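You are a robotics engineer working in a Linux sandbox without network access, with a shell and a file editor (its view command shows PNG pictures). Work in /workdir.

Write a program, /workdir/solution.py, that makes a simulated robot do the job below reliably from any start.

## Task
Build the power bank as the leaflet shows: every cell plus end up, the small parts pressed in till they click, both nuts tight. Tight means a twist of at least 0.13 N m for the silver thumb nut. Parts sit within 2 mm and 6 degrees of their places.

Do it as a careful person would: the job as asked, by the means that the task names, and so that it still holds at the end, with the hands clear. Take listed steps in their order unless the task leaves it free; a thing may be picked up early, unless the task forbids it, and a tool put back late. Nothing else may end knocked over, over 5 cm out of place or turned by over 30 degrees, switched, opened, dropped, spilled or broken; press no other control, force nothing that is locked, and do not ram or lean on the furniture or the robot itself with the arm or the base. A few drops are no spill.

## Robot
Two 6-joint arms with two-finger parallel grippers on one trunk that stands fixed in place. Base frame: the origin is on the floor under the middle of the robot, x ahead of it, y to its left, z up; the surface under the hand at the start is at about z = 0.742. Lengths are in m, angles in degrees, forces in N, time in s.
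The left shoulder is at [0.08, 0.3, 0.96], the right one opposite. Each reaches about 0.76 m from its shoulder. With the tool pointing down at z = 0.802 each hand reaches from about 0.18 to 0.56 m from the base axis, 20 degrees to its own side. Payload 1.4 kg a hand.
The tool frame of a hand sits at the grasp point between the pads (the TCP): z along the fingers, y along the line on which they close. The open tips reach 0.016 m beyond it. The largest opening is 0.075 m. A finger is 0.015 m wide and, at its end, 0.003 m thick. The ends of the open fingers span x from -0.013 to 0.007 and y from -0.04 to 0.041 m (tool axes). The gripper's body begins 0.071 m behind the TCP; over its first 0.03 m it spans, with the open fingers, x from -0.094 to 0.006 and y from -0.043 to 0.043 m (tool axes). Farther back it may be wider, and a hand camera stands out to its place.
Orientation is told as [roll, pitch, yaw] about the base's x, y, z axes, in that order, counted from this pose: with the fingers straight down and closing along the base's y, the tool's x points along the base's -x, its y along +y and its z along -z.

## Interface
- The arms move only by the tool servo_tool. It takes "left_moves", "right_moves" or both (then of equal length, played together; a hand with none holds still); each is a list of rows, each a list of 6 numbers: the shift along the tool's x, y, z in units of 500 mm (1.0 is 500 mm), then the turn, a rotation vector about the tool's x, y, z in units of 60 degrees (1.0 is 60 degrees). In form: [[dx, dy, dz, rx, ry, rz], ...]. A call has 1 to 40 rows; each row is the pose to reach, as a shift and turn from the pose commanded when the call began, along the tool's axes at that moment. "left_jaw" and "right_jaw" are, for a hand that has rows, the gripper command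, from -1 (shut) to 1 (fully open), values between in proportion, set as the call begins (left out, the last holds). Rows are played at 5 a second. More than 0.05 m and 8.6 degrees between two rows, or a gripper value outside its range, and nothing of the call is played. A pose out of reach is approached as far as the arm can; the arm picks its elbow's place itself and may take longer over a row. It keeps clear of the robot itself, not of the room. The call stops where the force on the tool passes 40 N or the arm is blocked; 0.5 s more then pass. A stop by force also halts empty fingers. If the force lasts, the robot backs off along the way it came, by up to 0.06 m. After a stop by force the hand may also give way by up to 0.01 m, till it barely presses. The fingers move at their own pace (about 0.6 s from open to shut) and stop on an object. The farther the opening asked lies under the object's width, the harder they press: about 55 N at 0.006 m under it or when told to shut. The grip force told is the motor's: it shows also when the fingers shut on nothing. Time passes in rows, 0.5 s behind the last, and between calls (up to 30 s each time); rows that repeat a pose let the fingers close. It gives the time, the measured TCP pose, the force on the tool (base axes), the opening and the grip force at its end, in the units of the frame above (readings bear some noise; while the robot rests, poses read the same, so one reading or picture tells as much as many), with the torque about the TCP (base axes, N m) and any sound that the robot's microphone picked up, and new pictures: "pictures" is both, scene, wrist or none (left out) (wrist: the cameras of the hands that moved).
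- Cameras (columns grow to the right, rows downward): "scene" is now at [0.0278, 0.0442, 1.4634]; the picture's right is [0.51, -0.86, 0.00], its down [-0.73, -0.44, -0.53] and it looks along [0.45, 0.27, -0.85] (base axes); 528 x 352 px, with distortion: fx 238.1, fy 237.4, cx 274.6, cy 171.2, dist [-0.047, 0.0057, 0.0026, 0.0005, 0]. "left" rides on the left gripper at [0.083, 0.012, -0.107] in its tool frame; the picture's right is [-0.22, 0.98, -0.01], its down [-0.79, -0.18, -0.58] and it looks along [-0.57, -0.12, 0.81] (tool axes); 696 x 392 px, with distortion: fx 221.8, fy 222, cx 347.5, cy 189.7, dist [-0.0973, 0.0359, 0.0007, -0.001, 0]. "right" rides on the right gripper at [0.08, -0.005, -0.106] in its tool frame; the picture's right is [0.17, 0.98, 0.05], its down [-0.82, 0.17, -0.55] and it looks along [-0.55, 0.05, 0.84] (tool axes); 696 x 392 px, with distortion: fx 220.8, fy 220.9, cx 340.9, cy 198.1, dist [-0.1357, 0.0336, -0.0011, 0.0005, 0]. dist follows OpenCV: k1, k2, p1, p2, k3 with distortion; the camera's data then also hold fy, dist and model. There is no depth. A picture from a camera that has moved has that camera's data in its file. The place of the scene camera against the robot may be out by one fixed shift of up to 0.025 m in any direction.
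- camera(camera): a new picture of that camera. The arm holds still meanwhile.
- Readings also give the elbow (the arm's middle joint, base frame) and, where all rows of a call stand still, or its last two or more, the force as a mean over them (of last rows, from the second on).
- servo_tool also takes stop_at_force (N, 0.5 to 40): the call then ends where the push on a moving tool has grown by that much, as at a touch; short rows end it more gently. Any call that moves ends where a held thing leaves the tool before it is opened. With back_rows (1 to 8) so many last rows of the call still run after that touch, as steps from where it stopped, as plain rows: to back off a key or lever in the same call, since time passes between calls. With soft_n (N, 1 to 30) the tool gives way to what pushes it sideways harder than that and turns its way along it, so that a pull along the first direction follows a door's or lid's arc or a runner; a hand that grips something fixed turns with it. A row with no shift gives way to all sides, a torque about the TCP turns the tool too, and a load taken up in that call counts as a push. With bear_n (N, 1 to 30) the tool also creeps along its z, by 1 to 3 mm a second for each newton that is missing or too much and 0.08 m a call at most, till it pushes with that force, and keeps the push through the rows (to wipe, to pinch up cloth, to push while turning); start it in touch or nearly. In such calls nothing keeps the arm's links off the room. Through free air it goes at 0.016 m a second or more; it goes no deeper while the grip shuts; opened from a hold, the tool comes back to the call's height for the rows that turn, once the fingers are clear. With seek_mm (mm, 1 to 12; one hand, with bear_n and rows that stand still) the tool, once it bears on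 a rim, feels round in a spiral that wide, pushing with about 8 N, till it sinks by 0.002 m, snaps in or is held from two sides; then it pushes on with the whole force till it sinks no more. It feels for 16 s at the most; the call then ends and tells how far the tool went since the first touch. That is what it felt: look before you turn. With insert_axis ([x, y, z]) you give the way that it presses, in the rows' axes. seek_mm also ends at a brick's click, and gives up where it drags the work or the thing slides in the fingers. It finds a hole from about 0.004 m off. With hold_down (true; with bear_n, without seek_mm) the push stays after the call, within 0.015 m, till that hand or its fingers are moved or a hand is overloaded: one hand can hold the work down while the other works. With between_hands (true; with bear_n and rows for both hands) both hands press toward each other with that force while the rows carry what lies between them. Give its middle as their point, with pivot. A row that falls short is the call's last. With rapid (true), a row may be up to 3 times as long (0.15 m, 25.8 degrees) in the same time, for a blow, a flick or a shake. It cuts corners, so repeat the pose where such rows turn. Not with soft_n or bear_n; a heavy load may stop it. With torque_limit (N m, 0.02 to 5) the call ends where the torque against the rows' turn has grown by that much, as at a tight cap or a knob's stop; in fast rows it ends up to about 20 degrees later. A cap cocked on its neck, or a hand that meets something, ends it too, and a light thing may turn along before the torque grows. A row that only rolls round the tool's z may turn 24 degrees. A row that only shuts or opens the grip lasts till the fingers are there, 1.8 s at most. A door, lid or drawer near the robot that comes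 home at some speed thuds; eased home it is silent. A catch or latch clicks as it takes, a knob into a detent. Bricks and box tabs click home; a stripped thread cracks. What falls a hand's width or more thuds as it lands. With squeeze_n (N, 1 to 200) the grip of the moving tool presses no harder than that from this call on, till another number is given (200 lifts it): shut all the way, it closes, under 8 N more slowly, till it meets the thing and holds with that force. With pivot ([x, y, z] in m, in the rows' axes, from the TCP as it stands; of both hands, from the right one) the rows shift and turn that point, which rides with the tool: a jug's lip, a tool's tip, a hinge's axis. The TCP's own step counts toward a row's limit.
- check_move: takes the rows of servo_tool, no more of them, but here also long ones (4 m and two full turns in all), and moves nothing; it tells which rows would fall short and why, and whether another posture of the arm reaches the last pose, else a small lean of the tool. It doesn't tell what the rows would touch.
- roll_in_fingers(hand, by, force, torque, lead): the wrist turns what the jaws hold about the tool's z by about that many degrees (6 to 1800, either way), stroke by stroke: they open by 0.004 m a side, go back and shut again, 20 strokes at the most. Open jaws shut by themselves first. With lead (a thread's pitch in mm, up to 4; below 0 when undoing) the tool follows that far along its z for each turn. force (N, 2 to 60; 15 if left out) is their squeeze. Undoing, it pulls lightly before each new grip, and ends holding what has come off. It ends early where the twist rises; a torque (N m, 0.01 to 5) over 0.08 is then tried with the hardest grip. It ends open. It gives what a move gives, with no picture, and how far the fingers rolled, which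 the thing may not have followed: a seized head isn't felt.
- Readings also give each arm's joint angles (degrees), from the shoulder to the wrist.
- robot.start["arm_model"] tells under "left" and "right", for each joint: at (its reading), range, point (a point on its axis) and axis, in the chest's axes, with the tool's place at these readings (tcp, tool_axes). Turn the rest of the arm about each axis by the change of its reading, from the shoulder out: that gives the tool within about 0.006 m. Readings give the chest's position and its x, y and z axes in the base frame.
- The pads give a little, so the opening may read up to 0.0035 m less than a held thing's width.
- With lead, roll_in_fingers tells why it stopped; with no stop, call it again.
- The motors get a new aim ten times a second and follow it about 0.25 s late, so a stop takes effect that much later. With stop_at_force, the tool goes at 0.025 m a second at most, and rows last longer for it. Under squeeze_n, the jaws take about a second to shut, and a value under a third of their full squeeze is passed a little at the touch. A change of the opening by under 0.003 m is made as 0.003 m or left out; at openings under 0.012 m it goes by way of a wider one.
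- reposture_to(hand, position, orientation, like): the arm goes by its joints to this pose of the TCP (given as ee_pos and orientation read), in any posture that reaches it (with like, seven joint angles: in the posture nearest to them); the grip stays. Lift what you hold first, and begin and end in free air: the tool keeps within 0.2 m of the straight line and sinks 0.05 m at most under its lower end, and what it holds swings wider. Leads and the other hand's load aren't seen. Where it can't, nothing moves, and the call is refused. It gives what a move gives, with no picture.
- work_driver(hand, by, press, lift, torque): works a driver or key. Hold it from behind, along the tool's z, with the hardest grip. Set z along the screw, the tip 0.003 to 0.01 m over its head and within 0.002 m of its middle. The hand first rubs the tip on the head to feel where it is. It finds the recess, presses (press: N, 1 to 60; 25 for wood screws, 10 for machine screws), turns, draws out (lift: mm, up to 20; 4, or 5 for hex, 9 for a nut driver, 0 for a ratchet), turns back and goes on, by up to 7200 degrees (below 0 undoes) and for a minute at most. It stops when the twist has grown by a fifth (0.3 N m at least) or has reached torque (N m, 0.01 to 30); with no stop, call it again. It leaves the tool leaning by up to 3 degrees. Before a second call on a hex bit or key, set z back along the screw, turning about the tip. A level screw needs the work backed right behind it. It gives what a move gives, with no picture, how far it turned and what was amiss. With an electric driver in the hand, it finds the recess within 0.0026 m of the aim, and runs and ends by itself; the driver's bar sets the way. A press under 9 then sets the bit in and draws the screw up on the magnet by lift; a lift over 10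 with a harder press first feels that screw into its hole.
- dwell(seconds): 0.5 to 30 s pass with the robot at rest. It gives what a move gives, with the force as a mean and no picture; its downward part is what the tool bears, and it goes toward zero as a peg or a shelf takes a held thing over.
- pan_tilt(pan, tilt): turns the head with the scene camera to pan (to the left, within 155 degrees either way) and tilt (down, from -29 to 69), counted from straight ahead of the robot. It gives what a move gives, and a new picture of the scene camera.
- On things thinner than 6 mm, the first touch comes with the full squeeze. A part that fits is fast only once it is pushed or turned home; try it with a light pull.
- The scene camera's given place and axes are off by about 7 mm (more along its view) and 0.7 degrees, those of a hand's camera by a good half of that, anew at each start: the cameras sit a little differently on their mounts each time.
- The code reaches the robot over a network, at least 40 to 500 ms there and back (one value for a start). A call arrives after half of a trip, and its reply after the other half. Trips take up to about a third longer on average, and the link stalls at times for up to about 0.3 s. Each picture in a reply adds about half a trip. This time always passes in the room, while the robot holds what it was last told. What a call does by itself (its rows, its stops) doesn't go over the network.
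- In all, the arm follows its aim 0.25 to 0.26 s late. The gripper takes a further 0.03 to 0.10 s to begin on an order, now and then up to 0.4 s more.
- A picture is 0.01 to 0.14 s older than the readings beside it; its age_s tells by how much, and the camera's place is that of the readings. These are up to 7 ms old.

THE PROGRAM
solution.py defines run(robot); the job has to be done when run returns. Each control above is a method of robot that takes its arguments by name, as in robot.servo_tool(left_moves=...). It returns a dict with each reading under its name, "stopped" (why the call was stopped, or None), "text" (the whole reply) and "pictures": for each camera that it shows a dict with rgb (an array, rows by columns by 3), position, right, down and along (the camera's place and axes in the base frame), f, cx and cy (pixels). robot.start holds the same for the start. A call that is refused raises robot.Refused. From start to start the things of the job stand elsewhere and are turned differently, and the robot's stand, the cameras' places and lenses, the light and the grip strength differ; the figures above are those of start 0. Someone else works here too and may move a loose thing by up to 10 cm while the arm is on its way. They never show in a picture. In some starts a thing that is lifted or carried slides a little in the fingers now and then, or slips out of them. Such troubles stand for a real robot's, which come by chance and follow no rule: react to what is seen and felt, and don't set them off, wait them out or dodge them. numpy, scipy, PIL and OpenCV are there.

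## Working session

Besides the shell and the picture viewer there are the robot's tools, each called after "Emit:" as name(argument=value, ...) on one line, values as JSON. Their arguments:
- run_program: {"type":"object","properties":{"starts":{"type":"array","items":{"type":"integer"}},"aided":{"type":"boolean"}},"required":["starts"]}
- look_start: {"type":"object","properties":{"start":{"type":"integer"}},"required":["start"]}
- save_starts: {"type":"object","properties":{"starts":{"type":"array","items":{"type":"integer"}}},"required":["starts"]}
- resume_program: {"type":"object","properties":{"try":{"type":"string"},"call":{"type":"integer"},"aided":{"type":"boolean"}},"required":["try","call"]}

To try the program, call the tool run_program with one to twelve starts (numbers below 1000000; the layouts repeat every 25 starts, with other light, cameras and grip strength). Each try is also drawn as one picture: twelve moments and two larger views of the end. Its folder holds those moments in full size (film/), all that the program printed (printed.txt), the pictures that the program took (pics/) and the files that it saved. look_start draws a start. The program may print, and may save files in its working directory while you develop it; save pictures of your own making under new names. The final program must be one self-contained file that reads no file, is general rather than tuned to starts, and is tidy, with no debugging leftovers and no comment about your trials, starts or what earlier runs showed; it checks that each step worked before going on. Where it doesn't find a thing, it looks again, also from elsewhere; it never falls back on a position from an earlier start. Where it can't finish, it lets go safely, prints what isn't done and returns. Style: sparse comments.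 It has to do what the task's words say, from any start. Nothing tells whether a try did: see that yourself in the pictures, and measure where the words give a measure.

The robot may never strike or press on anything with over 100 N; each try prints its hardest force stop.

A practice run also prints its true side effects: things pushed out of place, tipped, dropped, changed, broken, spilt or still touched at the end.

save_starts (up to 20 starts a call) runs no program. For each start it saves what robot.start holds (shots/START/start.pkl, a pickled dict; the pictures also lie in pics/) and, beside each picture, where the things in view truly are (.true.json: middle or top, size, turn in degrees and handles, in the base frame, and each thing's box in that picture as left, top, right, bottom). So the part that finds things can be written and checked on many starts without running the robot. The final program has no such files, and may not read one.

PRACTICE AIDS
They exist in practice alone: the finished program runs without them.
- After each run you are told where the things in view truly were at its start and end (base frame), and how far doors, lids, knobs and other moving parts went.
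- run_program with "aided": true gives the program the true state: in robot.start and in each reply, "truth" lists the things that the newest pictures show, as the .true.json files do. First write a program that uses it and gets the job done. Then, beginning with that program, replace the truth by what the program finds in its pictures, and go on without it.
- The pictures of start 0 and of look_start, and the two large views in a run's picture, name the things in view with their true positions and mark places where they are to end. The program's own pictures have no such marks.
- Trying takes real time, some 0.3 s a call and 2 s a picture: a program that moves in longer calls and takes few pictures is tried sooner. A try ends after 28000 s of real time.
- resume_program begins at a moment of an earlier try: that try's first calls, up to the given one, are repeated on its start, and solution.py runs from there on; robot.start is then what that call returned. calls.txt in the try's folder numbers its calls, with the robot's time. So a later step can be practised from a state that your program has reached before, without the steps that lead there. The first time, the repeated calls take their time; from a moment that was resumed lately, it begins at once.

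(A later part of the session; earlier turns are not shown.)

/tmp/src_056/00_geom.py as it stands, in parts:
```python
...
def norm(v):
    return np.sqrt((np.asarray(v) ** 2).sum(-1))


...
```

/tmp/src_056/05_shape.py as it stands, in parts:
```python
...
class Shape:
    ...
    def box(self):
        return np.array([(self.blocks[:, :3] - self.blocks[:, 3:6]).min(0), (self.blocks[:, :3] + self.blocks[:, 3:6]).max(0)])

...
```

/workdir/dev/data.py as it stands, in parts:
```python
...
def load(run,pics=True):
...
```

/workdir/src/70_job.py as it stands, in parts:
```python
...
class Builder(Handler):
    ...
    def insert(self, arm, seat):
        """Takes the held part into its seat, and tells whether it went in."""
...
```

Emit:
run_program(starts=[512,513,514,515,516,517,518,519,520,521,522,523])

```text
start 512: the program ran to its end; ended at 4430 s after 1382 calls; force stops 0; side effects: none; picture: runs/057_start512/film.png
truly, at the start (base frame, m): pink round cell middle [0.402, 0.165, 0.78], turned -95.0 degrees; pink round cell middle [0.438, 0.266, 0.78], turned -54.0 degrees; pink round cell middle [0.472, 0.232, 0.78], turned 102.0 degrees; pink round cell middle [0.369, 0.2, 0.78], turned 26.0 degrees; green round cell middle [0.437, 0.198, 0.78], turned 165.0 degrees; green round cell middle [0.63, 0.086, 0.775], turned 65.0 degrees; green round cell middle [0.404, 0.233, 0.78], turned 18.0 degrees; green round cell middle [0.334, 0.166, 0.78], turned -17.0 degrees; teal case sleeve middle [0.616, 0.164, 0.778], turned 156.0 degrees; yellow contact plate middle [0.648, -0.218, 0.757], turned 94.0 degrees; black top plate middle [0.659, -0.024, 0.757], turned 98.0 degrees; blue charge board middle [0.576, -0.186, 0.757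], turned -75.0 degrees; white port block middle [0.444, -0.079, 0.751], turned 91.0 degrees; square lamp chip middle [0.578, -0.324, 0.757], turned -97.0 degrees; silver thumb nut middle [0.633, -0.304, 0.754], turned -162.0 degrees; silver thumb nut middle [0.674, -0.328, 0.754], turned -106.0 degrees
truly, at the end (base frame, m): teal case sleeve middle [0.516, -0.007, 0.801], turned 87.0 degrees; black top plate middle [0.515, -0.007, 0.837], turned -93.0 degrees; white port block middle [0.514, -0.03, 0.833], turned 87.0 degrees; silver thumb nut middle [0.518, 0.04, 0.846], turned 50.0 degrees; silver thumb nut middle [0.513, -0.054, 0.846], turned 44.0 degrees; white lamp dome middle [0.515, -0.006, 0.843], turned 68.0 degrees; red push button middle [0.517, 0.018, 0.841], turned -105.0 degrees; new phone screen middle [0.444, -0.435, 0.757], turned -134.0 degrees; wooden cell block middle [0.401, 0.201, 0.752], turned -134.0 degrees; gold phone body middle [0.505, -0.494, 0.759], turned -134.0 degrees; grey parts mat middle [0.505, -0.494, 0.75], turned -44.0 degrees; black rubber bed middle [0.565, -0.553, 0.758], turned -134.0 degrees; blue parts mat middle [0.589, -0.243, 0.749], turned -87.0 degrees
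The power bank is built.

start 513: the program ran to its end; ended at 2793 s after 1052 calls; force stops 0; side effects: none; picture: runs/057_start513/film.png
truly, at the start (base frame, m): pink round cell middle [0.555, 0.409, 0.78], turned -142.0 degrees; pink round cell middle [0.552, 0.356, 0.78], turned -157.0 degrees; pink round cell middle [0.351, 0.225, 0.775], turned 169.0 degrees; pink round cell middle [0.495, 0.252, 0.78], turned -30.0 degrees; green round cell middle [0.55, 0.303, 0.78], turned 85.0 degrees; green round cell middle [0.548, 0.25, 0.78], turned 73.0 degrees; green round cell middle [0.501, 0.412, 0.78], turned -107.0 degrees; green round cell middle [0.497, 0.305, 0.78], turned 165.0 degrees; teal case sleeve middle [0.631, 0.297, 0.778], turned 87.0 degrees; yellow contact plate middle [0.564, -0.115, 0.754], turned -81.0 degrees; black top plate middle [0.581, 0.091, 0.755], turned -84.0 degrees; blue charge board middle [0.496, -0.079, 0.754], turned 101.0 degrees; white port block middle [0.662, -0.046, 0.748], turned -173.0 degrees; square lamp chip middle [0.49, -0.222, 0.754], turned -93.0 degrees; silver thumb nut middle [0.336, -0.051, 0.747], turned -148.0 degrees; silver thumb nut middle [0.426, -0.073, 0.751], turned 12.0 degrees
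truly, at the end (base frame, m): teal case sleeve middle [0.469, 0.079, 0.803], turned -92.0 degrees; black top plate middle [0.469, 0.079, 0.843], turned -92.0 degrees; white port block middle [0.469, 0.054, 0.838], turned -92.0 degrees; silver thumb nut middle [0.468, 0.027, 0.853], turned 130.0 degrees; silver thumb nut middle [0.471, 0.131, 0.853], turned -133.0 degrees; white lamp dome middle [0.469, 0.081, 0.85], turned -87.0 degrees; red push button middle [0.47, 0.106, 0.848], turned 119.0 degrees; new phone screen middle [0.478, -0.309, 0.753], turned 178.0 degrees; gold phone body middle [0.475, -0.404, 0.756], turned 178.0 degrees; grey parts mat middle [0.475, -0.404, 0.746], turned -92.0 degrees; wooden cell block middle [0.491, 0.334, 0.749], turned -100.0 degrees; black rubber bed middle [0.471, -0.5, 0.754], turned 178.0 degrees; blue parts mat middle [0.502, -0.136, 0.746], turned -93.0 degrees; black cell base middle [0.47, 0.079, 0.801], turned -92.0 degrees
The power bank is built.

start 514: the program ran to its end; ended at 3514 s after 1284 calls; force stops 0; side effects: none; picture: runs/057_start514/film.png
truly, at the start (base frame, m): pink round cell middle [0.581, 0.306, 0.782], turned -80.0 degrees; pink round cell middle [0.564, 0.257, 0.782], turned 29.0 degrees; pink round cell middle [0.597, 0.354, 0.782], turned 14.0 degrees; pink round cell middle [0.532, 0.322, 0.782], turned 13.0 degrees; green round cell middle [0.499, 0.224, 0.782], turned -70.0 degrees; green round cell middle [0.584, 0.17, 0.777], turned 79.0 degrees; green round cell middle [0.378, 0.31, 0.777], turned -77.0 degrees; green round cell middle [0.455, 0.185, 0.777], turned -36.0 degrees; teal case sleeve middle [0.665, 0.334, 0.78], turned 79.0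 degrees; yellow contact plate middle [0.575, -0.142, 0.758], turned -120.0 degrees; black top plate middle [0.653, 0.092, 0.757], turned -87.0 degrees; blue charge board middle [0.522, -0.082, 0.758], turned 56.0 degrees; white port block middle [0.387, 0.07, 0.751], turned -172.0 degrees; square lamp chip middle [0.473, -0.218, 0.758], turned 53.0 degrees; silver thumb nut middle [0.415, -0.008, 0.75], turned -80.0 degrees; silver thumb nut middle [0.349, 0.036, 0.75], turned 154.0 degrees
truly, at the end (base frame, m): teal case sleeve middle [0.506, 0.07, 0.804], turned -101.0 degrees; black top plate middle [0.506, 0.07, 0.843], turned -100.0 degrees; white port block middle [0.501, 0.045, 0.838], turned -101.0 degrees; silver thumb nut middle [0.515, 0.119, 0.853], turned 137.0 degrees; silver thumb nut middle [0.497, 0.02, 0.853], turned 21.0 degrees; white lamp dome middle [0.507, 0.072, 0.85], turned 15.0 degrees; red push button middle [0.511, 0.096, 0.847], turned -147.0 degrees; new phone screen middle [0.377, -0.338, 0.757], turned -141.0 degrees; gold phone body middle [0.433, -0.409, 0.759], turned -141.0 degrees; grey parts mat middle [0.433, -0.409, 0.749], turned -51.0 degrees; black rubber bed middle [0.49, -0.479, 0.758], turned -141.0 degrees; wooden cell block middle [0.547, 0.29, 0.752], turned -108.0 degrees; blue parts mat middle [0.508, -0.142, 0.749], turned -109.0 degrees
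The power bank is built.

start 515: the program ran to its end; ended at 4077 s after 1343 calls; force stops 0; side effects: none; picture: runs/057_start515/film.png
truly, at the start (base frame, m): pink round cell middle [0.562, 0.275, 0.78], turned 83.0 degrees; pink round cell middle [0.446, 0.189, 0.784], turned 77.0 degrees; pink round cell middle [0.491, 0.24, 0.784], turned 156.0 degrees; pink round cell middle [0.45, 0.14, 0.784], turned -92.0 degrees; green round cell middle [0.443, 0.237, 0.784], turned -71.0 degrees; green round cell middle [0.498, 0.144, 0.784], turned -102.0 degrees; green round cell middle [0.439, 0.285, 0.784], turned 122.0 degrees; green round cell middle [0.494, 0.192, 0.784], turned 85.0 degrees; teal case sleeve middle [0.586, 0.132, 0.782], turned 43.0 degrees; yellow contact plate middle [0.536, -0.205, 0.761], turned 87.0 degrees; black top plate middle [0.656, -0.006, 0.762], turned 68.0 degrees; blue charge board middle [0.469, -0.162, 0.761], turned 72.0 degrees; white port block middle [0.367, -0.002, 0.756], turned -40.0 degrees; square lamp chip middle [0.456, -0.309, 0.761], turned -110.0 degrees; silver thumb nut middle [0.308, -0.386, 0.755], turned 17.0 degrees; silver thumb nut middle [0.555, -0.316, 0.758], turned 31.0 degrees
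truly, at the end (base frame, m): teal case sleeve middle [0.505, -0.014, 0.805], turned -99.0 degrees; black top plate middle [0.504, -0.014, 0.842], turned -99.0 degrees; white port block middle [0.502, -0.036, 0.837], turned 81.0 degrees; silver thumb nut middle [0.498, -0.06, 0.851], turned -96.0 degrees; silver thumb nut middle [0.512, 0.033, 0.851], turned 64.0 degrees; white lamp dome middle [0.505, -0.012, 0.848], turned -21.0 degrees; red push button middle [0.508, 0.01, 0.846], turned 26.0 degrees; new phone screen middle [0.469, -0.398, 0.761], turned 171.0 degrees; gold phone body middle [0.454, -0.494, 0.763], turned 171.0 degrees; grey parts mat middle [0.454, -0.494, 0.754], turned -99.0 degrees; wooden cell block middle [0.459, 0.218, 0.756], turned -85.0 degrees; black rubber bed middle [0.439, -0.59, 0.761], turned 171.0 degrees; blue parts mat middle [0.474, -0.225, 0.753], turned -93.0 degrees
The power bank is built.

start 516: the program ran to its end; ended at 4445 s after 1545 calls; force stops 0; side effects: none; picture: runs/057_start516/film.png
truly, at the start (base frame, m): pink round cell middle [0.501, 0.098, 0.775], turned -27.0 degrees; pink round cell middle [0.502, 0.247, 0.775], turned -107.0 degrees; pink round cell middle [0.486, 0.203, 0.775], turned -59.0 degrees; pink round cell middle [0.531, 0.187, 0.775], turned 167.0 degrees; green round cell middle [0.516, 0.143, 0.775], turned 51.0 degrees; green round cell middle [0.546, 0.232, 0.775], turned -138.0 degrees; green round cell middle [0.456, 0.113, 0.775], turned -51.0 degrees; green round cell middle [0.471, 0.158, 0.775], turned -167.0 degrees; teal case sleeve middle [0.609, 0.086, 0.772], turned -133.0 degrees; yellow contact plate middle [0.469, -0.272, 0.753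], turned 43.0 degrees; black top plate middle [0.562, -0.111, 0.753], turned -141.0 degrees; blue charge board middle [0.424, -0.216, 0.753], turned 52.0 degrees; white port block middle [0.251, -0.046, 0.746], turned 122.0 degrees; square lamp chip middle [0.359, -0.33, 0.753], turned -131.0 degrees; silver thumb nut middle [0.573, -0.203, 0.745], turned 57.0 degrees; silver thumb nut middle [0.491, -0.385, 0.745], turned -107.0 degrees
truly, at the end (base frame, m): teal case sleeve middle [0.492, -0.06, 0.795], turned -125.0 degrees; black top plate middle [0.492, -0.061, 0.83], turned -125.0 degrees; white port block middle [0.479, -0.079, 0.826], turned 55.0 degrees; silver thumb nut middle [0.518, -0.023, 0.839], turned 10.0 degrees; silver thumb nut middle [0.466, -0.098, 0.839], turned -117.0 degrees; white lamp dome middle [0.493, -0.06, 0.836], turned 24.0 degrees; red push button middle [0.506, -0.041, 0.834], turned -76.0 degrees; new phone screen middle [0.296, -0.404, 0.753], turned 143.0 degrees; gold phone body middle [0.243, -0.475, 0.755], turned 143.0 degrees; grey parts mat middle [0.243, -0.475, 0.745], turned -127.0 degrees; blue parts mat middle [0.403, -0.267, 0.745], turned -120.0 degrees; black rubber bed middle [0.189, -0.546, 0.754], turned 143.0 degrees; wooden cell block middle [0.497, 0.171, 0.747], turned -108.0 degrees
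The power bank is built.

start 517: the program ran to its end; ended at 5595 s after 1892 calls; force stops 0; side effects: pb base tipped; picture: runs/057_start517/film.png
truly, at the start (base frame, m): pink round cell middle [0.699, -0.08, 0.772], turned -155.0 degrees; pink round cell middle [0.588, -0.01, 0.777], turned -159.0 degrees; pink round cell middle [0.655, -0.017, 0.777], turned -176.0 degrees; pink round cell middle [0.523, -0.091, 0.772], turned 3.0 degrees; green round cell middle [0.626, 0.02, 0.777], turned -43.0 degrees; green round cell middle [0.485, -0.061, 0.772], turned 107.0 degrees; green round cell middle [0.745, 0.113, 0.772], turned -13.0 degrees; green round cell middle [0.618, -0.047, 0.777], turned 144.0 degrees; teal case sleeve middle [0.447, 0.044, 0.774], turned 177.0 degrees; yellow contact plate middle [0.436, -0.395, 0.756], turned 58.0 degrees; black top plate middle [0.556, -0.244, 0.756], turned -139.0 degrees; blue charge board middle [0.402, -0.321, 0.756], turned 70.0 degrees; white port block middle [0.439, -0.534, 0.748], turned 163.0 degrees; square lamp chip middle [0.312, -0.43, 0.756], turned -104.0 degrees; silver thumb nut middle [0.381, -0.139, 0.747], turned 174.0 degrees; silver thumb nut middle [0.387, -0.215, 0.747], turned 54.0 degrees
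truly, at the end (base frame, m): teal case sleeve middle [0.371, -0.09, 0.767], turned -164.0 degrees; black top plate middle [0.361, -0.056, 0.767], turned -164.0 degrees; white port block middle [0.339, -0.061, 0.766], turned -161.0 degrees; square lamp chip middle [0.364, -0.057, 0.766], turned -161.0 degrees; silver thumb nut middle [0.404, -0.034, 0.767], turned 16.0 degrees; silver thumb nut middle [0.325, 0.011, 0.75], turned -133.0 degrees; white lamp dome middle [0.316, -0.203, 0.75], turned 26.0 degrees; red push button middle [0.211, -0.359, 0.748], turned 20.0 degrees; new phone screen middle [0.277, -0.577, 0.755], turned 84.0 degrees; blue parts mat middle [0.376, -0.372, 0.747], turned -132.0 degrees; gold phone body middle [0.181, -0.566, 0.757], turned 84.0 degrees; grey parts mat middle [0.181, -0.566, 0.747], turned 174.0 degrees; black rubber bed middle [0.085, -0.555, 0.756], turned 84.0 degrees; black cell base middle [0.372, -0.092, 0.767], turned -164.0 degrees; small blue mat middle [0.55, -0.244, 0.747], turned -145.0 degrees
Stopped: no hand can take the nut. Not done: nut, button, dome.

start 518: the program ran to its end; ended at 4749 s after 1747 calls; force stops 0; side effects: none; picture: runs/057_start518/film.png
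truly, at the start (base frame, m): pink round cell middle [0.624, 0.394, 0.781], turned -17.0 degrees; pink round cell middle [0.447, 0.486, 0.786], turned 75.0 degrees; pink round cell middle [0.495, 0.341, 0.786], turned -2.0 degrees; pink round cell middle [0.34, 0.336, 0.781], turned 19.0 degrees; green round cell middle [0.447, 0.437, 0.786], turned -62.0 degrees; green round cell middle [0.495, 0.438, 0.786], turned -52.0 degrees; green round cell middle [0.495, 0.389, 0.786], turned 87.0 degrees; green round cell middle [0.447, 0.389, 0.786], turned 45.0 degrees; teal case sleeve middle [0.314, 0.244, 0.783], turned -70.0 degrees; yellow contact plate middle [0.575, -0.011, 0.763], turned 73.0 degrees; black top plate middle [0.587, 0.259, 0.764], turned 96.0 degrees; blue charge board middle [0.516, 0.034, 0.763], turned 86.0 degrees; white port block middle [0.311, -0.119, 0.757], turned -52.0 degrees; square lamp chip middle [0.469, -0.09, 0.763], turned -136.0 degrees; silver thumb nut middle [0.345, 0.081, 0.756], turned -64.0 degrees; silver thumb nut middle [0.514, -0.06, 0.76], turned -119.0 degrees
truly, at the end (base frame, m): teal case sleeve middle [0.474, 0.195, 0.806], turned 90.0 degrees; black top plate middle [0.475, 0.195, 0.843], turned -90.0 degrees; white port block middle [0.473, 0.172, 0.838], turned -92.0 degrees; silver thumb nut middle [0.474, 0.243, 0.852], turned -71.0 degrees; silver thumb nut middle [0.474, 0.148, 0.852], turned 163.0 degrees; white lamp dome middle [0.475, 0.197, 0.849], turned 142.0 degrees; red push button middle [0.475, 0.22, 0.847], turned -149.0 degrees; black rubber bed middle [0.442, -0.361, 0.763], turned 149.0 degrees; gold phone body middle [0.488, -0.284, 0.764], turned 149.0 degrees; grey parts mat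 middle [0.488, -0.284, 0.755], turned -121.0 degrees; wooden cell block middle [0.463, 0.412, 0.758], turned -90.0 degrees; new phone screen middle [0.534, -0.206, 0.762], turned 149.0 degrees; black cell base middle [0.474, 0.195, 0.805], turned -90.0 degrees; blue parts mat middle [0.507, -0.019, 0.755], turned -108.0 degrees; orange pressure pad middle [0.624, -0.492, 0.754], turned -121.0 degrees; small blue mat middle [0.581, 0.259, 0.755], turned -83.0 degrees
The power bank is built.

start 519: the program ran to its end; ended at 3637 s after 1268 calls; force stops 0; side effects: none; picture: runs/057_start519/film.png
truly, at the start (base frame, m): pink round cell middle [0.573, 0.448, 0.763], turned 47.0 degrees; pink round cell middle [0.387, 0.525, 0.768], turned 100.0 degrees; pink round cell middle [0.397, 0.478, 0.768], turned 87.0 degrees; pink round cell middle [0.554, 0.355, 0.763], turned 158.0 degrees; green round cell middle [0.443, 0.489, 0.768], turned 23.0 degrees; green round cell middle [0.454, 0.442, 0.768], turned -125.0 degrees; green round cell middle [0.464, 0.396, 0.768], turned -146.0 degrees; green round cell middle [0.407, 0.432, 0.768], turned 60.0 degrees; teal case sleeve middle [0.321, 0.302, 0.766], turned 98.0 degrees; yellow contact plate middle [0.617, 0.058, 0.747], turned 104.0 degrees; black top plate middle [0.588, 0.242, 0.747], turned -75.0 degrees; blue charge board middle [0.55, 0.077, 0.747], turned -73.0 degrees; white port block middle [0.691, 0.053, 0.741], turned 101.0 degrees; square lamp chip middle [0.561, -0.061, 0.747], turned 64.0 degrees; silver thumb nut middle [0.393, 0.189, 0.739], turned -169.0 degrees; silver thumb nut middle [0.413, 0.08, 0.739], turned 23.0 degrees
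truly, at the end (base frame, m): teal case sleeve middle [0.497, 0.247, 0.788], turned -86.0 degrees; black top plate middle [0.497, 0.247, 0.824], turned -86.0 degrees; blue charge board middle [0.497, 0.247, 0.812], turned -86.0 degrees; white port block middle [0.498, 0.224, 0.82], turned 94.0 degrees; silver thumb nut middle [0.5, 0.2, 0.833], turned 39.0 degrees; silver thumb nut middle [0.493, 0.293, 0.833], turned 88.0 degrees; white lamp dome middle [0.497, 0.248, 0.83], turned -152.0 degrees; wooden cell block middle [0.425, 0.461, 0.74], turned -77.0 degrees; black rubber bed middle [0.56, -0.324, 0.746], turned -176.0 degrees; gold phone body middle [0.553, -0.233, 0.748], turned -176.0 degrees; grey parts mat middle [0.553, -0.233, 0.738], turned -86.0 degrees; new phone screen middle [0.547, -0.142, 0.745], turned -176.0 degrees; black cell base middle [0.497, 0.247, 0.787], turned -86.0 degrees
The power bank is built.

start 520: the program ran to its end; ended at 5023 s after 1658 calls; force stops 0; side effects: none; picture: runs/057_start520/film.png
truly, at the start (base frame, m): pink round cell middle [0.566, 0.239, 0.771], turned 180.0 degrees; pink round cell middle [0.569, 0.192, 0.771], turned 22.0 degrees; pink round cell middle [0.519, 0.236, 0.771], turned 2.0 degrees; pink round cell middle [0.455, 0.035, 0.766], turned -163.0 degrees; green round cell middle [0.563, 0.286, 0.771], turned -138.0 degrees; green round cell middle [0.591, 0.082, 0.766], turned 84.0 degrees; green round cell middle [0.602, 0.364, 0.766], turned -139.0 degrees; green round cell middle [0.522, 0.189, 0.771], turned 98.0 degrees; teal case sleeve middle [0.509, 0.395, 0.769], turned -100.0 degrees; yellow contact plate middle [0.652, -0.182, 0.75], turned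 78.0 degrees; black top plate middle [0.656, 0.049, 0.75], turned 77.0 degrees; blue charge board middle [0.575, -0.156, 0.75], turned 101.0 degrees; white port block middle [0.501, -0.151, 0.747], turned 33.0 degrees; square lamp chip middle [0.598, -0.296, 0.75], turned -86.0 degrees; silver thumb nut middle [0.684, -0.267, 0.746], turned -163.0 degrees; silver thumb nut middle [0.377, -0.152, 0.742], turned 84.0 degrees
truly, at the end (base frame, m): teal case sleeve middle [0.542, -0.004, 0.791], turned 90.0 degrees; black top plate middle [0.541, -0.004, 0.827], turned -90.0 degrees; white port block middle [0.542, -0.026, 0.822], turned 91.0 degrees; silver thumb nut middle [0.541, 0.042, 0.836], turned 170.0 degrees; silver thumb nut middle [0.542, -0.05, 0.836], turned 58.0 degrees; white lamp dome middle [0.541, -0.002, 0.833], turned -69.0 degrees; red push button middle [0.541, 0.021, 0.831], turned -19.0 degrees; black rubber bed middle [0.492, -0.537, 0.75], turned 130.0 degrees; gold phone body middle [0.563, -0.477, 0.751], turned 130.0 degrees; grey parts mat middle [0.563, -0.477, 0.742], turned -140.0 degrees; wooden cell block middle [0.537, 0.21, 0.744], turned -84.0 degrees; new phone screen middle [0.635, -0.417, 0.749], turned 130.0 degrees; blue parts mat middle [0.594, -0.213, 0.742], turned -80.0 degrees
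The power bank is built.

start 521: the program ran to its end; ended at 3718 s after 1204 calls; force stops 0; side effects: none; picture: runs/057_start521/film.png
truly, at the start (base frame, m): pink round cell middle [0.468, 0.341, 0.779], turned -150.0 degrees; pink round cell middle [0.346, 0.314, 0.784], turned -44.0 degrees; pink round cell middle [0.294, 0.307, 0.784], turned -15.0 degrees; pink round cell middle [0.287, 0.359, 0.784], turned -159.0 degrees; green round cell middle [0.55, 0.364, 0.779], turned 139.0 degrees; green round cell middle [0.301, 0.256, 0.784], turned 170.0 degrees; green round cell middle [0.352, 0.263, 0.784], turned -123.0 degrees; green round cell middle [0.28, 0.41, 0.784], turned -94.0 degrees; teal case sleeve middle [0.563, 0.49, 0.782], turned -121.0 degrees; yellow contact plate middle [0.615, -0.015, 0.76], turned -83.0 degrees; black top plate middle [0.605, 0.169, 0.76], turned 85.0 degrees; blue charge board middle [0.547, 0.011, 0.76], turned -75.0 degrees; white port block middle [0.297, -0.051, 0.753], turned 43.0 degrees; square lamp chip middle [0.539, -0.122, 0.76], turned 77.0 degrees; silver thumb nut middle [0.4, 0.118, 0.752], turned -87.0 degrees; silver thumb nut middle [0.371, 0.192, 0.752], turned -10.0 degrees
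truly, at the end (base frame, m): teal case sleeve middle [0.47, 0.159, 0.807], turned 101.0 degrees; black top plate middle [0.47, 0.16, 0.846], turned -79.0 degrees; white port block middle [0.475, 0.135, 0.841], turned 102.0 degrees; silver thumb nut middle [0.461, 0.209, 0.856], turned 24.0 degrees; silver thumb nut middle [0.48, 0.109, 0.856], turned 162.0 degrees; white lamp dome middle [0.469, 0.162, 0.853], turned 12.0 degrees; red push button middle [0.465, 0.186, 0.851], turned 176.0 degrees; wooden cell block middle [0.314, 0.337, 0.754], turned -82.0 degrees; black rubber bed middle [0.533, -0.39, 0.759], turned 141.0 degrees; gold phone body middle [0.591, -0.318, 0.76], turned 141.0 degrees; grey parts mat middle [0.591, -0.318, 0.751], turned -129.0 degrees; black cell base middle [0.47, 0.159, 0.805], turned -79.0 degrees; new phone screen middle [0.649, -0.246, 0.758], turned 141.0 degrees
The power bank is built.

start 522: the program ran to its end; ended at 3793 s after 1289 calls; force stops 0; side effects: none; picture: runs/057_start522/film.png
truly, at the start (base frame, m): pink round cell middle [0.66, 0.33, 0.771], turned 110.0 degrees; pink round cell middle [0.467, 0.235, 0.777], turned -125.0 degrees; pink round cell middle [0.493, 0.282, 0.777], turned 165.0 degrees; pink round cell middle [0.363, 0.131, 0.771], turned -22.0 degrees; green round cell middle [0.539, 0.256, 0.777], turned 59.0 degrees; green round cell middle [0.572, 0.176, 0.771], turned 151.0 degrees; green round cell middle [0.338, 0.341, 0.771], turned -3.0 degrees; green round cell middle [0.513, 0.209, 0.777], turned -124.0 degrees; teal case sleeve middle [0.651, 0.232, 0.774], turned 53.0 degrees; yellow contact plate middle [0.517, -0.185, 0.75], turned -110.0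 degrees; black top plate middle [0.616, 0.057, 0.752], turned -96.0 degrees; blue charge board middle [0.468, -0.131, 0.75], turned -104.0 degrees; white port block middle [0.385, -0.015, 0.745], turned -44.0 degrees; square lamp chip middle [0.416, -0.248, 0.75], turned -143.0 degrees; silver thumb nut middle [0.439, -0.12, 0.747], turned -68.0 degrees; silver thumb nut middle [0.306, -0.237, 0.744], turned -47.0 degrees
truly, at the end (base frame, m): teal case sleeve middle [0.47, 0.044, 0.799], turned -103.0 degrees; black top plate middle [0.469, 0.043, 0.84], turned -103.0 degrees; white port block middle [0.464, 0.019, 0.835], turned 77.0 degrees; silver thumb nut middle [0.458, -0.007, 0.85], turned 46.0 degrees; silver thumb nut middle [0.481, 0.094, 0.85], turned -4.0 degrees; white lamp dome middle [0.47, 0.045, 0.846], turned -171.0 degrees; red push button middle [0.475, 0.07, 0.844], turned -28.0 degrees; gold phone body middle [0.382, -0.44, 0.752], turned 145.0 degrees; new phone screen middle [0.431, -0.37, 0.75], turned 145.0 degrees; grey parts mat middle [0.382, -0.44, 0.742], turned -125.0 degrees; black rubber bed middle [0.333, -0.511, 0.75], turned 145.0 degrees; blue parts mat middle [0.457, -0.183, 0.742], turned -110.0 degrees; wooden cell block middle [0.502, 0.245, 0.746], turned -119.0 degrees
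The power bank is built.

start 523: the program ran to its end; ended at 3497 s after 1272 calls; force stops 0; side effects: none; picture: runs/057_start523/film.png
truly, at the start (base frame, m): pink round cell middle [0.457, 0.419, 0.781], turned -36.0 degrees; pink round cell middle [0.502, 0.436, 0.781], turned -38.0 degrees; pink round cell middle [0.474, 0.373, 0.781], turned -105.0 degrees; pink round cell middle [0.537, 0.345, 0.781], turned -87.0 degrees; green round cell middle [0.509, 0.282, 0.781], turned 118.0 degrees; green round cell middle [0.451, 0.209, 0.777], turned 60.0 degrees; green round cell middle [0.52, 0.391, 0.781], turned -79.0 degrees; green round cell middle [0.357, 0.238, 0.777], turned -91.0 degrees; teal case sleeve middle [0.661, 0.301, 0.779], turned -100.0 degrees; yellow contact plate middle [0.639, -0.079, 0.759], turned -69.0 degrees; black top plate middle [0.681, 0.142, 0.758], turned 75.0 degrees; blue charge board middle [0.571, -0.051, 0.759], turned 115.0 degrees; white port block middle [0.438, 0.088, 0.752], turned -24.0 degrees; square lamp chip middle [0.573, -0.191, 0.759], turned -64.0 degrees; silver thumb nut middle [0.727, -0.187, 0.751], turned 13.0 degrees; silver thumb nut middle [0.473, -0.01, 0.751], turned 171.0 degrees
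truly, at the end (base frame, m): teal case sleeve middle [0.54, 0.107, 0.802], turned 95.0 degrees; black top plate middle [0.54, 0.107, 0.84], turned -85.0 degrees; blue charge board middle [0.54, 0.106, 0.827], turned -84.0 degrees; white port block middle [0.542, 0.083, 0.835], turned 96.0 degrees; silver thumb nut middle [0.544, 0.059, 0.849], turned -112.0 degrees; silver thumb nut middle [0.535, 0.154, 0.849], turned -64.0 degrees; white lamp dome middle [0.54, 0.109, 0.846], turned -77.0 degrees; red push button middle [0.537, 0.132, 0.844], turned 60.0 degrees; wooden cell block middle [0.502, 0.359, 0.753], turned -70.0 degrees; gold phone body middle [0.598, -0.375, 0.759], turned 180.0 degrees; new phone screen middle [0.599, -0.28, 0.757], turned 180.0 degrees; grey parts mat middle [0.598, -0.375, 0.75], turned -90.0 degrees; black rubber bed middle [0.598, -0.47, 0.757], turned 180.0 degrees
The power bank is built.
```

```bash
cd /workdir && cmp solution.py runs/057_start512/solution.py && echo same; ls runs/057_start519 runs/057_start519/film; ls runs/057_start519/pics | wc -l; ls runs/057_start519/pics | tail -6; python -c "
import cv2;print(cv2.imread('runs/057_start519/film.png').shape)"
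```

```text
same
runs/057_start519:
calls.txt
film
film.png
pics
printed.txt
solution.py

runs/057_start519/film:
00_0s.png
01_49s.png
02_182s.png
03_305s.png
04_494s.png
05_781s.png
06_1209s.png
07_1497s.png
08_1856s.png
09_2286s.png
10_2970s.png
11_3637s.png
932
995_left.json
995_left.png
997_left.json
997_left.png
999_left.json
999_left.png
(1000, 1280, 3)
```

View /workdir/runs/057_start517/film.png

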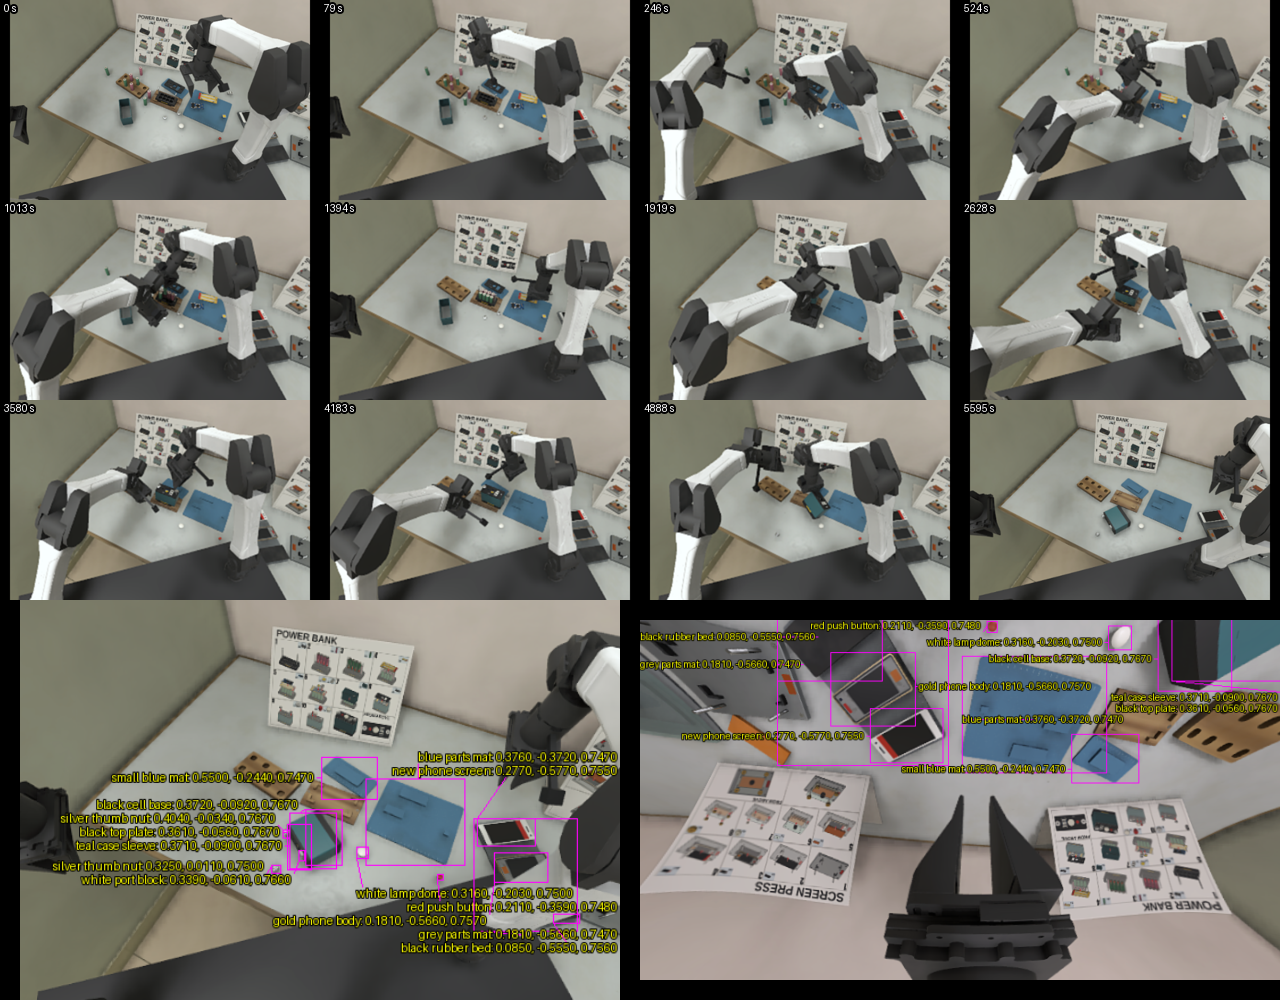

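View /workdir/runs/057_start519/film.png

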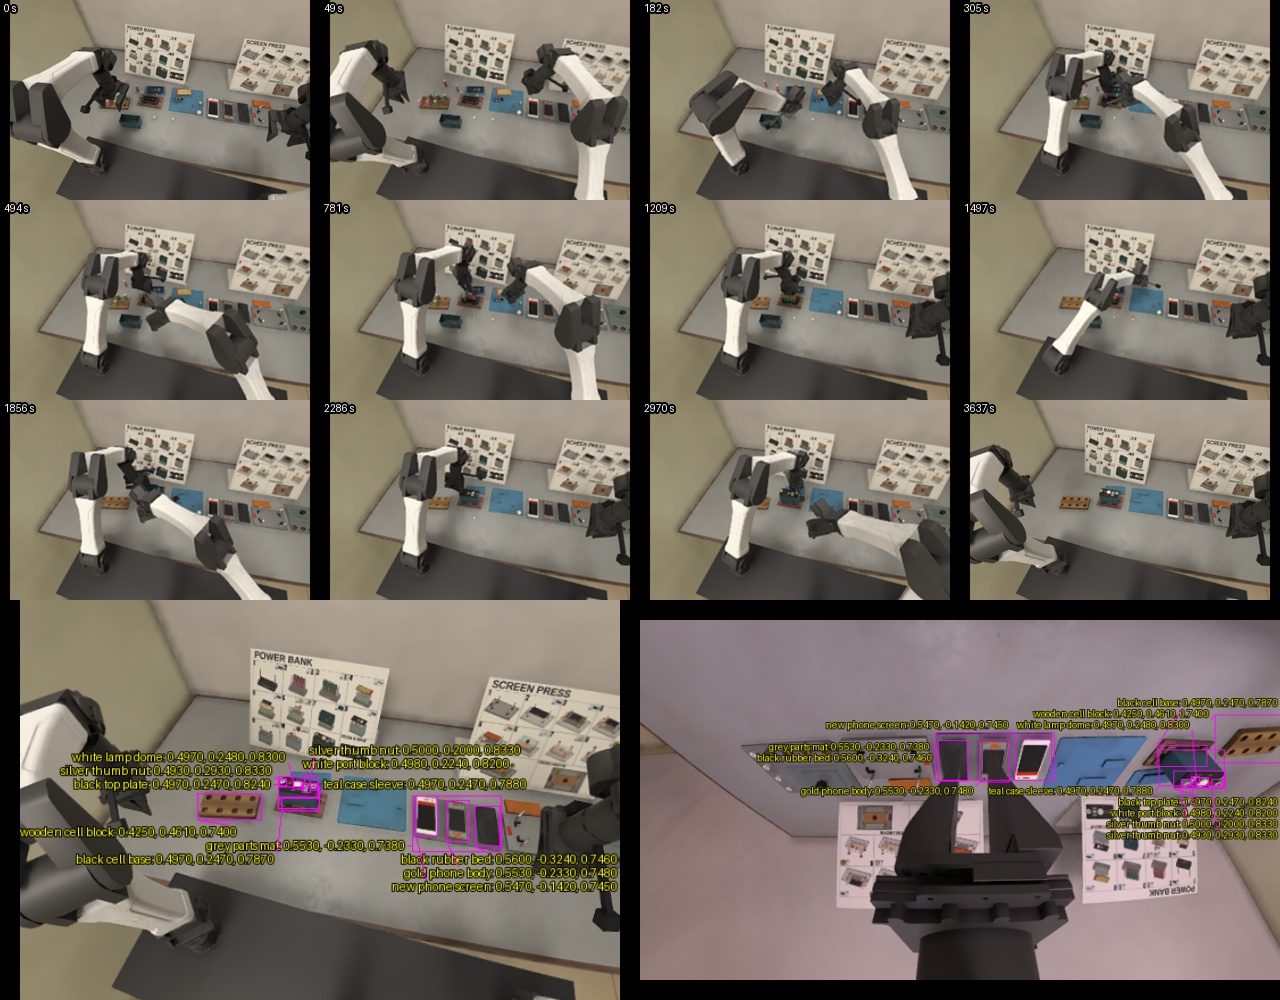

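```bash
cd /workdir && cat runs/057_start519/pics/999_left.json | head -c 600; echo; cat > /tmp/crops.py <<'E'
import glob,json,os,cv2,numpy as np
def pics(run): return sorted(glob.glob(f'/workdir/runs/{run}/pics/*.png'),key=lambda f:int(os.path.basename(f).split('_')[0]))
def crop(f,c,w=.17,px=230,aspect=.8):
    j=json.load(open(f[:-4]+'.json'));im=cv2.imread(f)
    R=np.array([j['right'],j['down'],j['along']]);e=np.array(j['position']);d=np.array(c)-e;r=np.linalg.norm(d);d/=r
    x=np.cross(d,[0,0,1]);x/=np.linalg.norm(x);y=np.cross(d,x)
    u,v=np.meshgrid(np.linspace(-w/2,w/2,px),np.linspace(-w/2,w/2,int(px*aspect))*aspect)
    P=(d*r+u[...,None]*x+v[...,None]*y)@R.T
    K=np.array([[j.get('f',j.get('fx')),0,j['cx']],[0,j['fy'],j['cy']],[0,0,1.]])
    a,b=P[...,0]/np.maximum(P[...,2],1e-3),P[...,1]/np.maximum(P[...,2],1e-3);k=j['dist'];rr=a*a+b*b;s=1+k[0]*rr+k[1]*rr*rr
    o=cv2.remap(im,(K[0,0]*a*s+K[0,2]).astype('f'),(K[1,1]*b*s+K[1,2]).astype('f'),cv2.INTER_CUBIC)
    o=(255*(o/255)**.75).astype(np.uint8)
    cv2.putText(o,f.split('start')[1][:3]+' '+os.path.basename(f)[:-4][:6],(2,11),0,.4,(0,255,255));return o,r
def sheet(ims,cols=6,name='/workdir/v/a.png'):
    ims=ims+[0*ims[0]]*(-len(ims)%cols);cv2.imwrite(name,np.vstack([np.hstack(ims[i:i+cols]) for i in range(0,len(ims),cols)]))
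E
python - <<'E'
import sys;sys.path.insert(0,'/tmp')
from crops import *
tops={512:(.515,-.007,.837),513:(.469,.079,.843),514:(.506,.07,.843),515:(.504,-.014,.842),516:(.492,-.061,.83),518:(.475,.195,.843),519:(.497,.247,.824),520:(.541,-.004,.827),521:(.47,.16,.846),522:(.469,.043,.84),523:(.54,.107,.84)}
ims=[min((crop(f,c,.16,340) for f in pics(f'057_start{s}')[-2:]),key=lambda o:o[1])[0] for s,c in tops.items()]
sheet(ims,4)
E
awk '$2>4100 && $2<4950' runs/057_start517/calls.txt | sed -n '1p;$p'; for s in $(seq 512 523); do echo $s $(grep -v "servo_tool\|camera" runs/057_start$s/calls.txt | awk '{printf "%s:%s ",$1,substr($4,1,3)}'); done
```

```text
{"position": [0.534, 0.2521, 0.9727], "right": [0.8466, -0.5322, 0.0081], "down": [-0.4786, -0.7548, 0.4485], "along": [-0.2325, -0.3835, -0.8938], "f": 213.8, "cx": 341.3, "cy": 205.0, "fy": 214.2, "dist": [-0.0778, 0.0277, 0.0001, -0.0008, 0], "model": "radial", "age_s": 0.048}
1431 4102.0 s servo_tool
1712 4949.1 s camera
512
513 925:rep
514
515
516 653:rep 657:rep 661:rep
517
518 322:rep 656:rep 926:rep 1116:rep 1152:rep
519 1245:rep
520
521 846:rep 876:rep
522 830:rep 836:rep 915:rep
523
```

View /workdir/v/a.png

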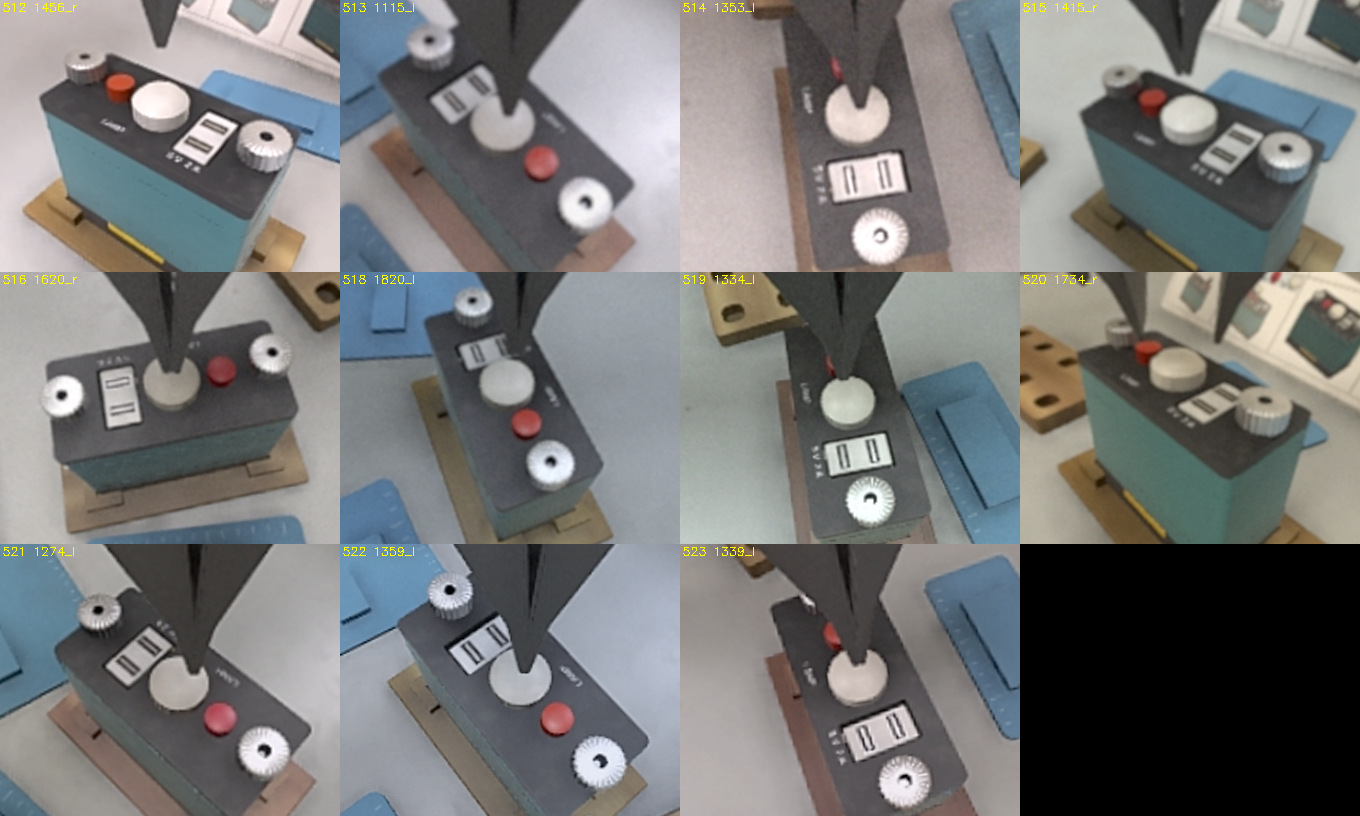

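```bash
cd /workdir && python - <<'E'
import sys;sys.path.insert(0,'/tmp')
from crops import *
P=[f for f in pics('057_start517') if 'scene' not in f and not os.path.basename(f).startswith('000')]
cams=[l.split() for l in open('runs/057_start517/calls.txt') if 'camera' in l][1:]
print(len(P),len(cams))
P=P[-len(cams):]
sel=[(f,c) for f,c in zip(P,cams) if 2700<float(c[1])<5000]
print(len(sel))
ims=[]
for f,c in sel[::len(sel)//56+1]:
    o=crop(f,(.475,-.185,.82),.26,175)[0];cv2.putText(o,c[0]+' '+c[1][:-2]+'s',(2,135),0,.4,(0,0,255));ims.append(o)
sheet(ims,8)
E
```

```text
793 793
338
```

View /workdir/v/a.png

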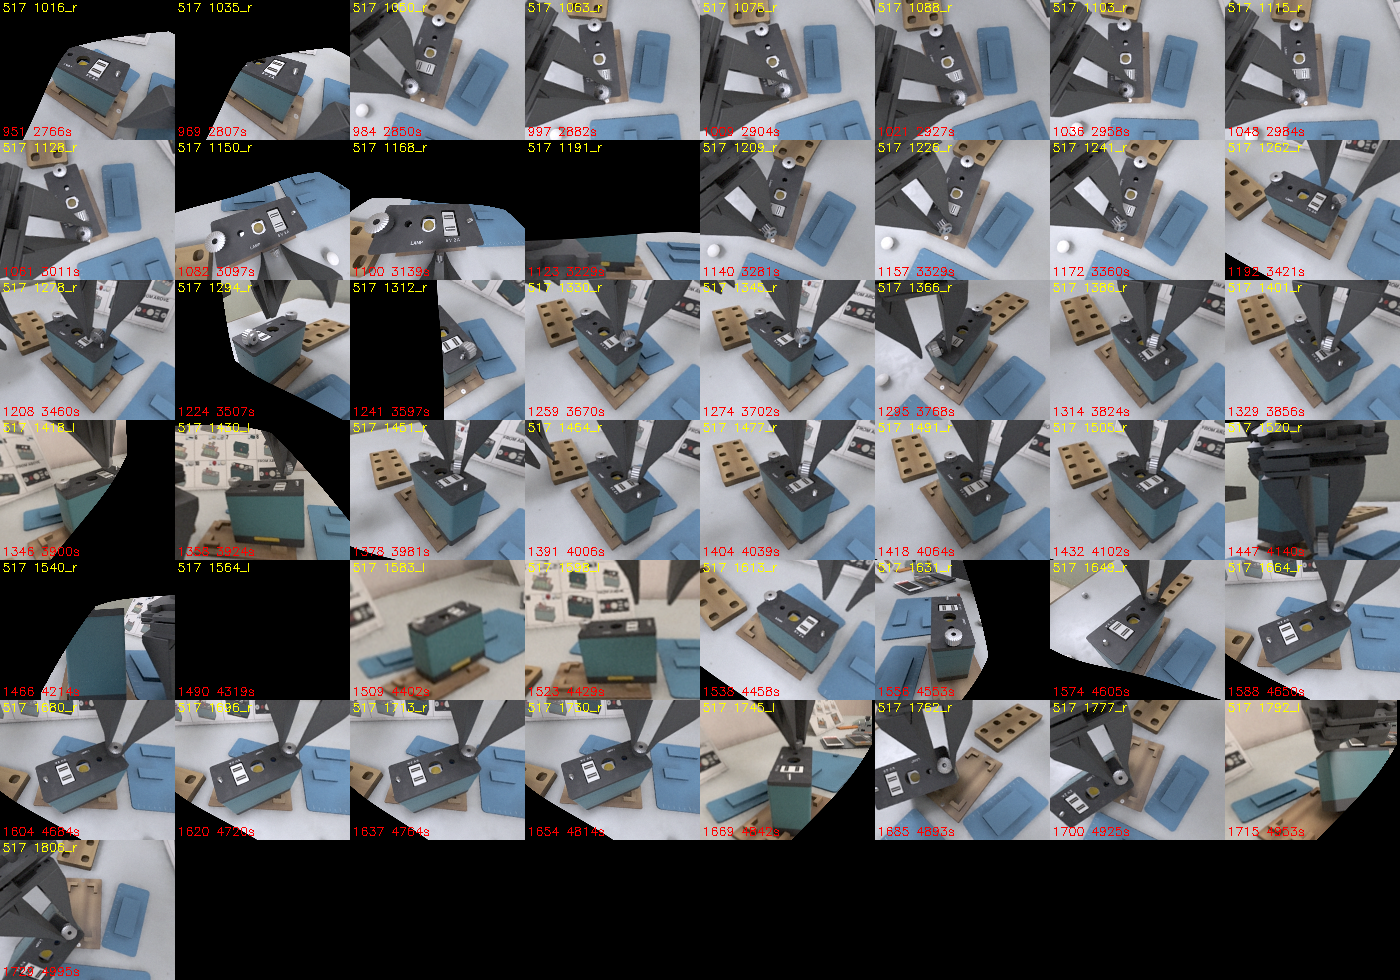

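```bash
cd /workdir && cat >> /tmp/crops.py <<'E'
def timeline(run):
    P=[f for f in pics(run) if 'scene' not in f and not os.path.basename(f).startswith('000')]
    cams=[l.split() for l in open(f'/workdir/runs/{run}/calls.txt') if 'camera' in l][1:]
    return [(int(c[0]),float(c[1]),f) for f,c in zip(P[-len(cams):],cams)]
E
python - <<'E'
import sys;sys.path.insert(0,'/tmp')
from crops import *
T=timeline('057_start517')
def hand(f,n,box=(250,110,440,260),px=175):
    im=cv2.imread(f)[box[1]:box[3],box[0]:box[2]];im=cv2.resize(im,(px,int(px*.8)),interpolation=cv2.INTER_CUBIC);im=(255*(im/255)**.75).astype(np.uint8)
    cv2.putText(im,f'{f.split("start")[1][:3]} {n}{os.path.basename(f).split("_")[1][0]}',(2,11),0,.4,(0,255,255));return im
ims=[hand(f,n) for n,t,f in T if 935<n<1200]
print(len(ims));sheet(ims[::2][:64],8)
ims=[]
for s,ns in {513:[925],516:[653],518:[322,656,926,1116,1152],519:[1245],521:[846,876],522:[830,915]}.items():
    T=timeline(f'057_start{s}')
    for k in ns:
        i=max(i for i,x in enumerate(T) if x[0]<k)
        ims+=[hand(f,n,(150,30,550,350)) for n,t,f in (T[i-1],T[i],T[i+1],T[i+2])]
sheet(ims,8,'/workdir/v/b.png')
E
```

```text
109
```

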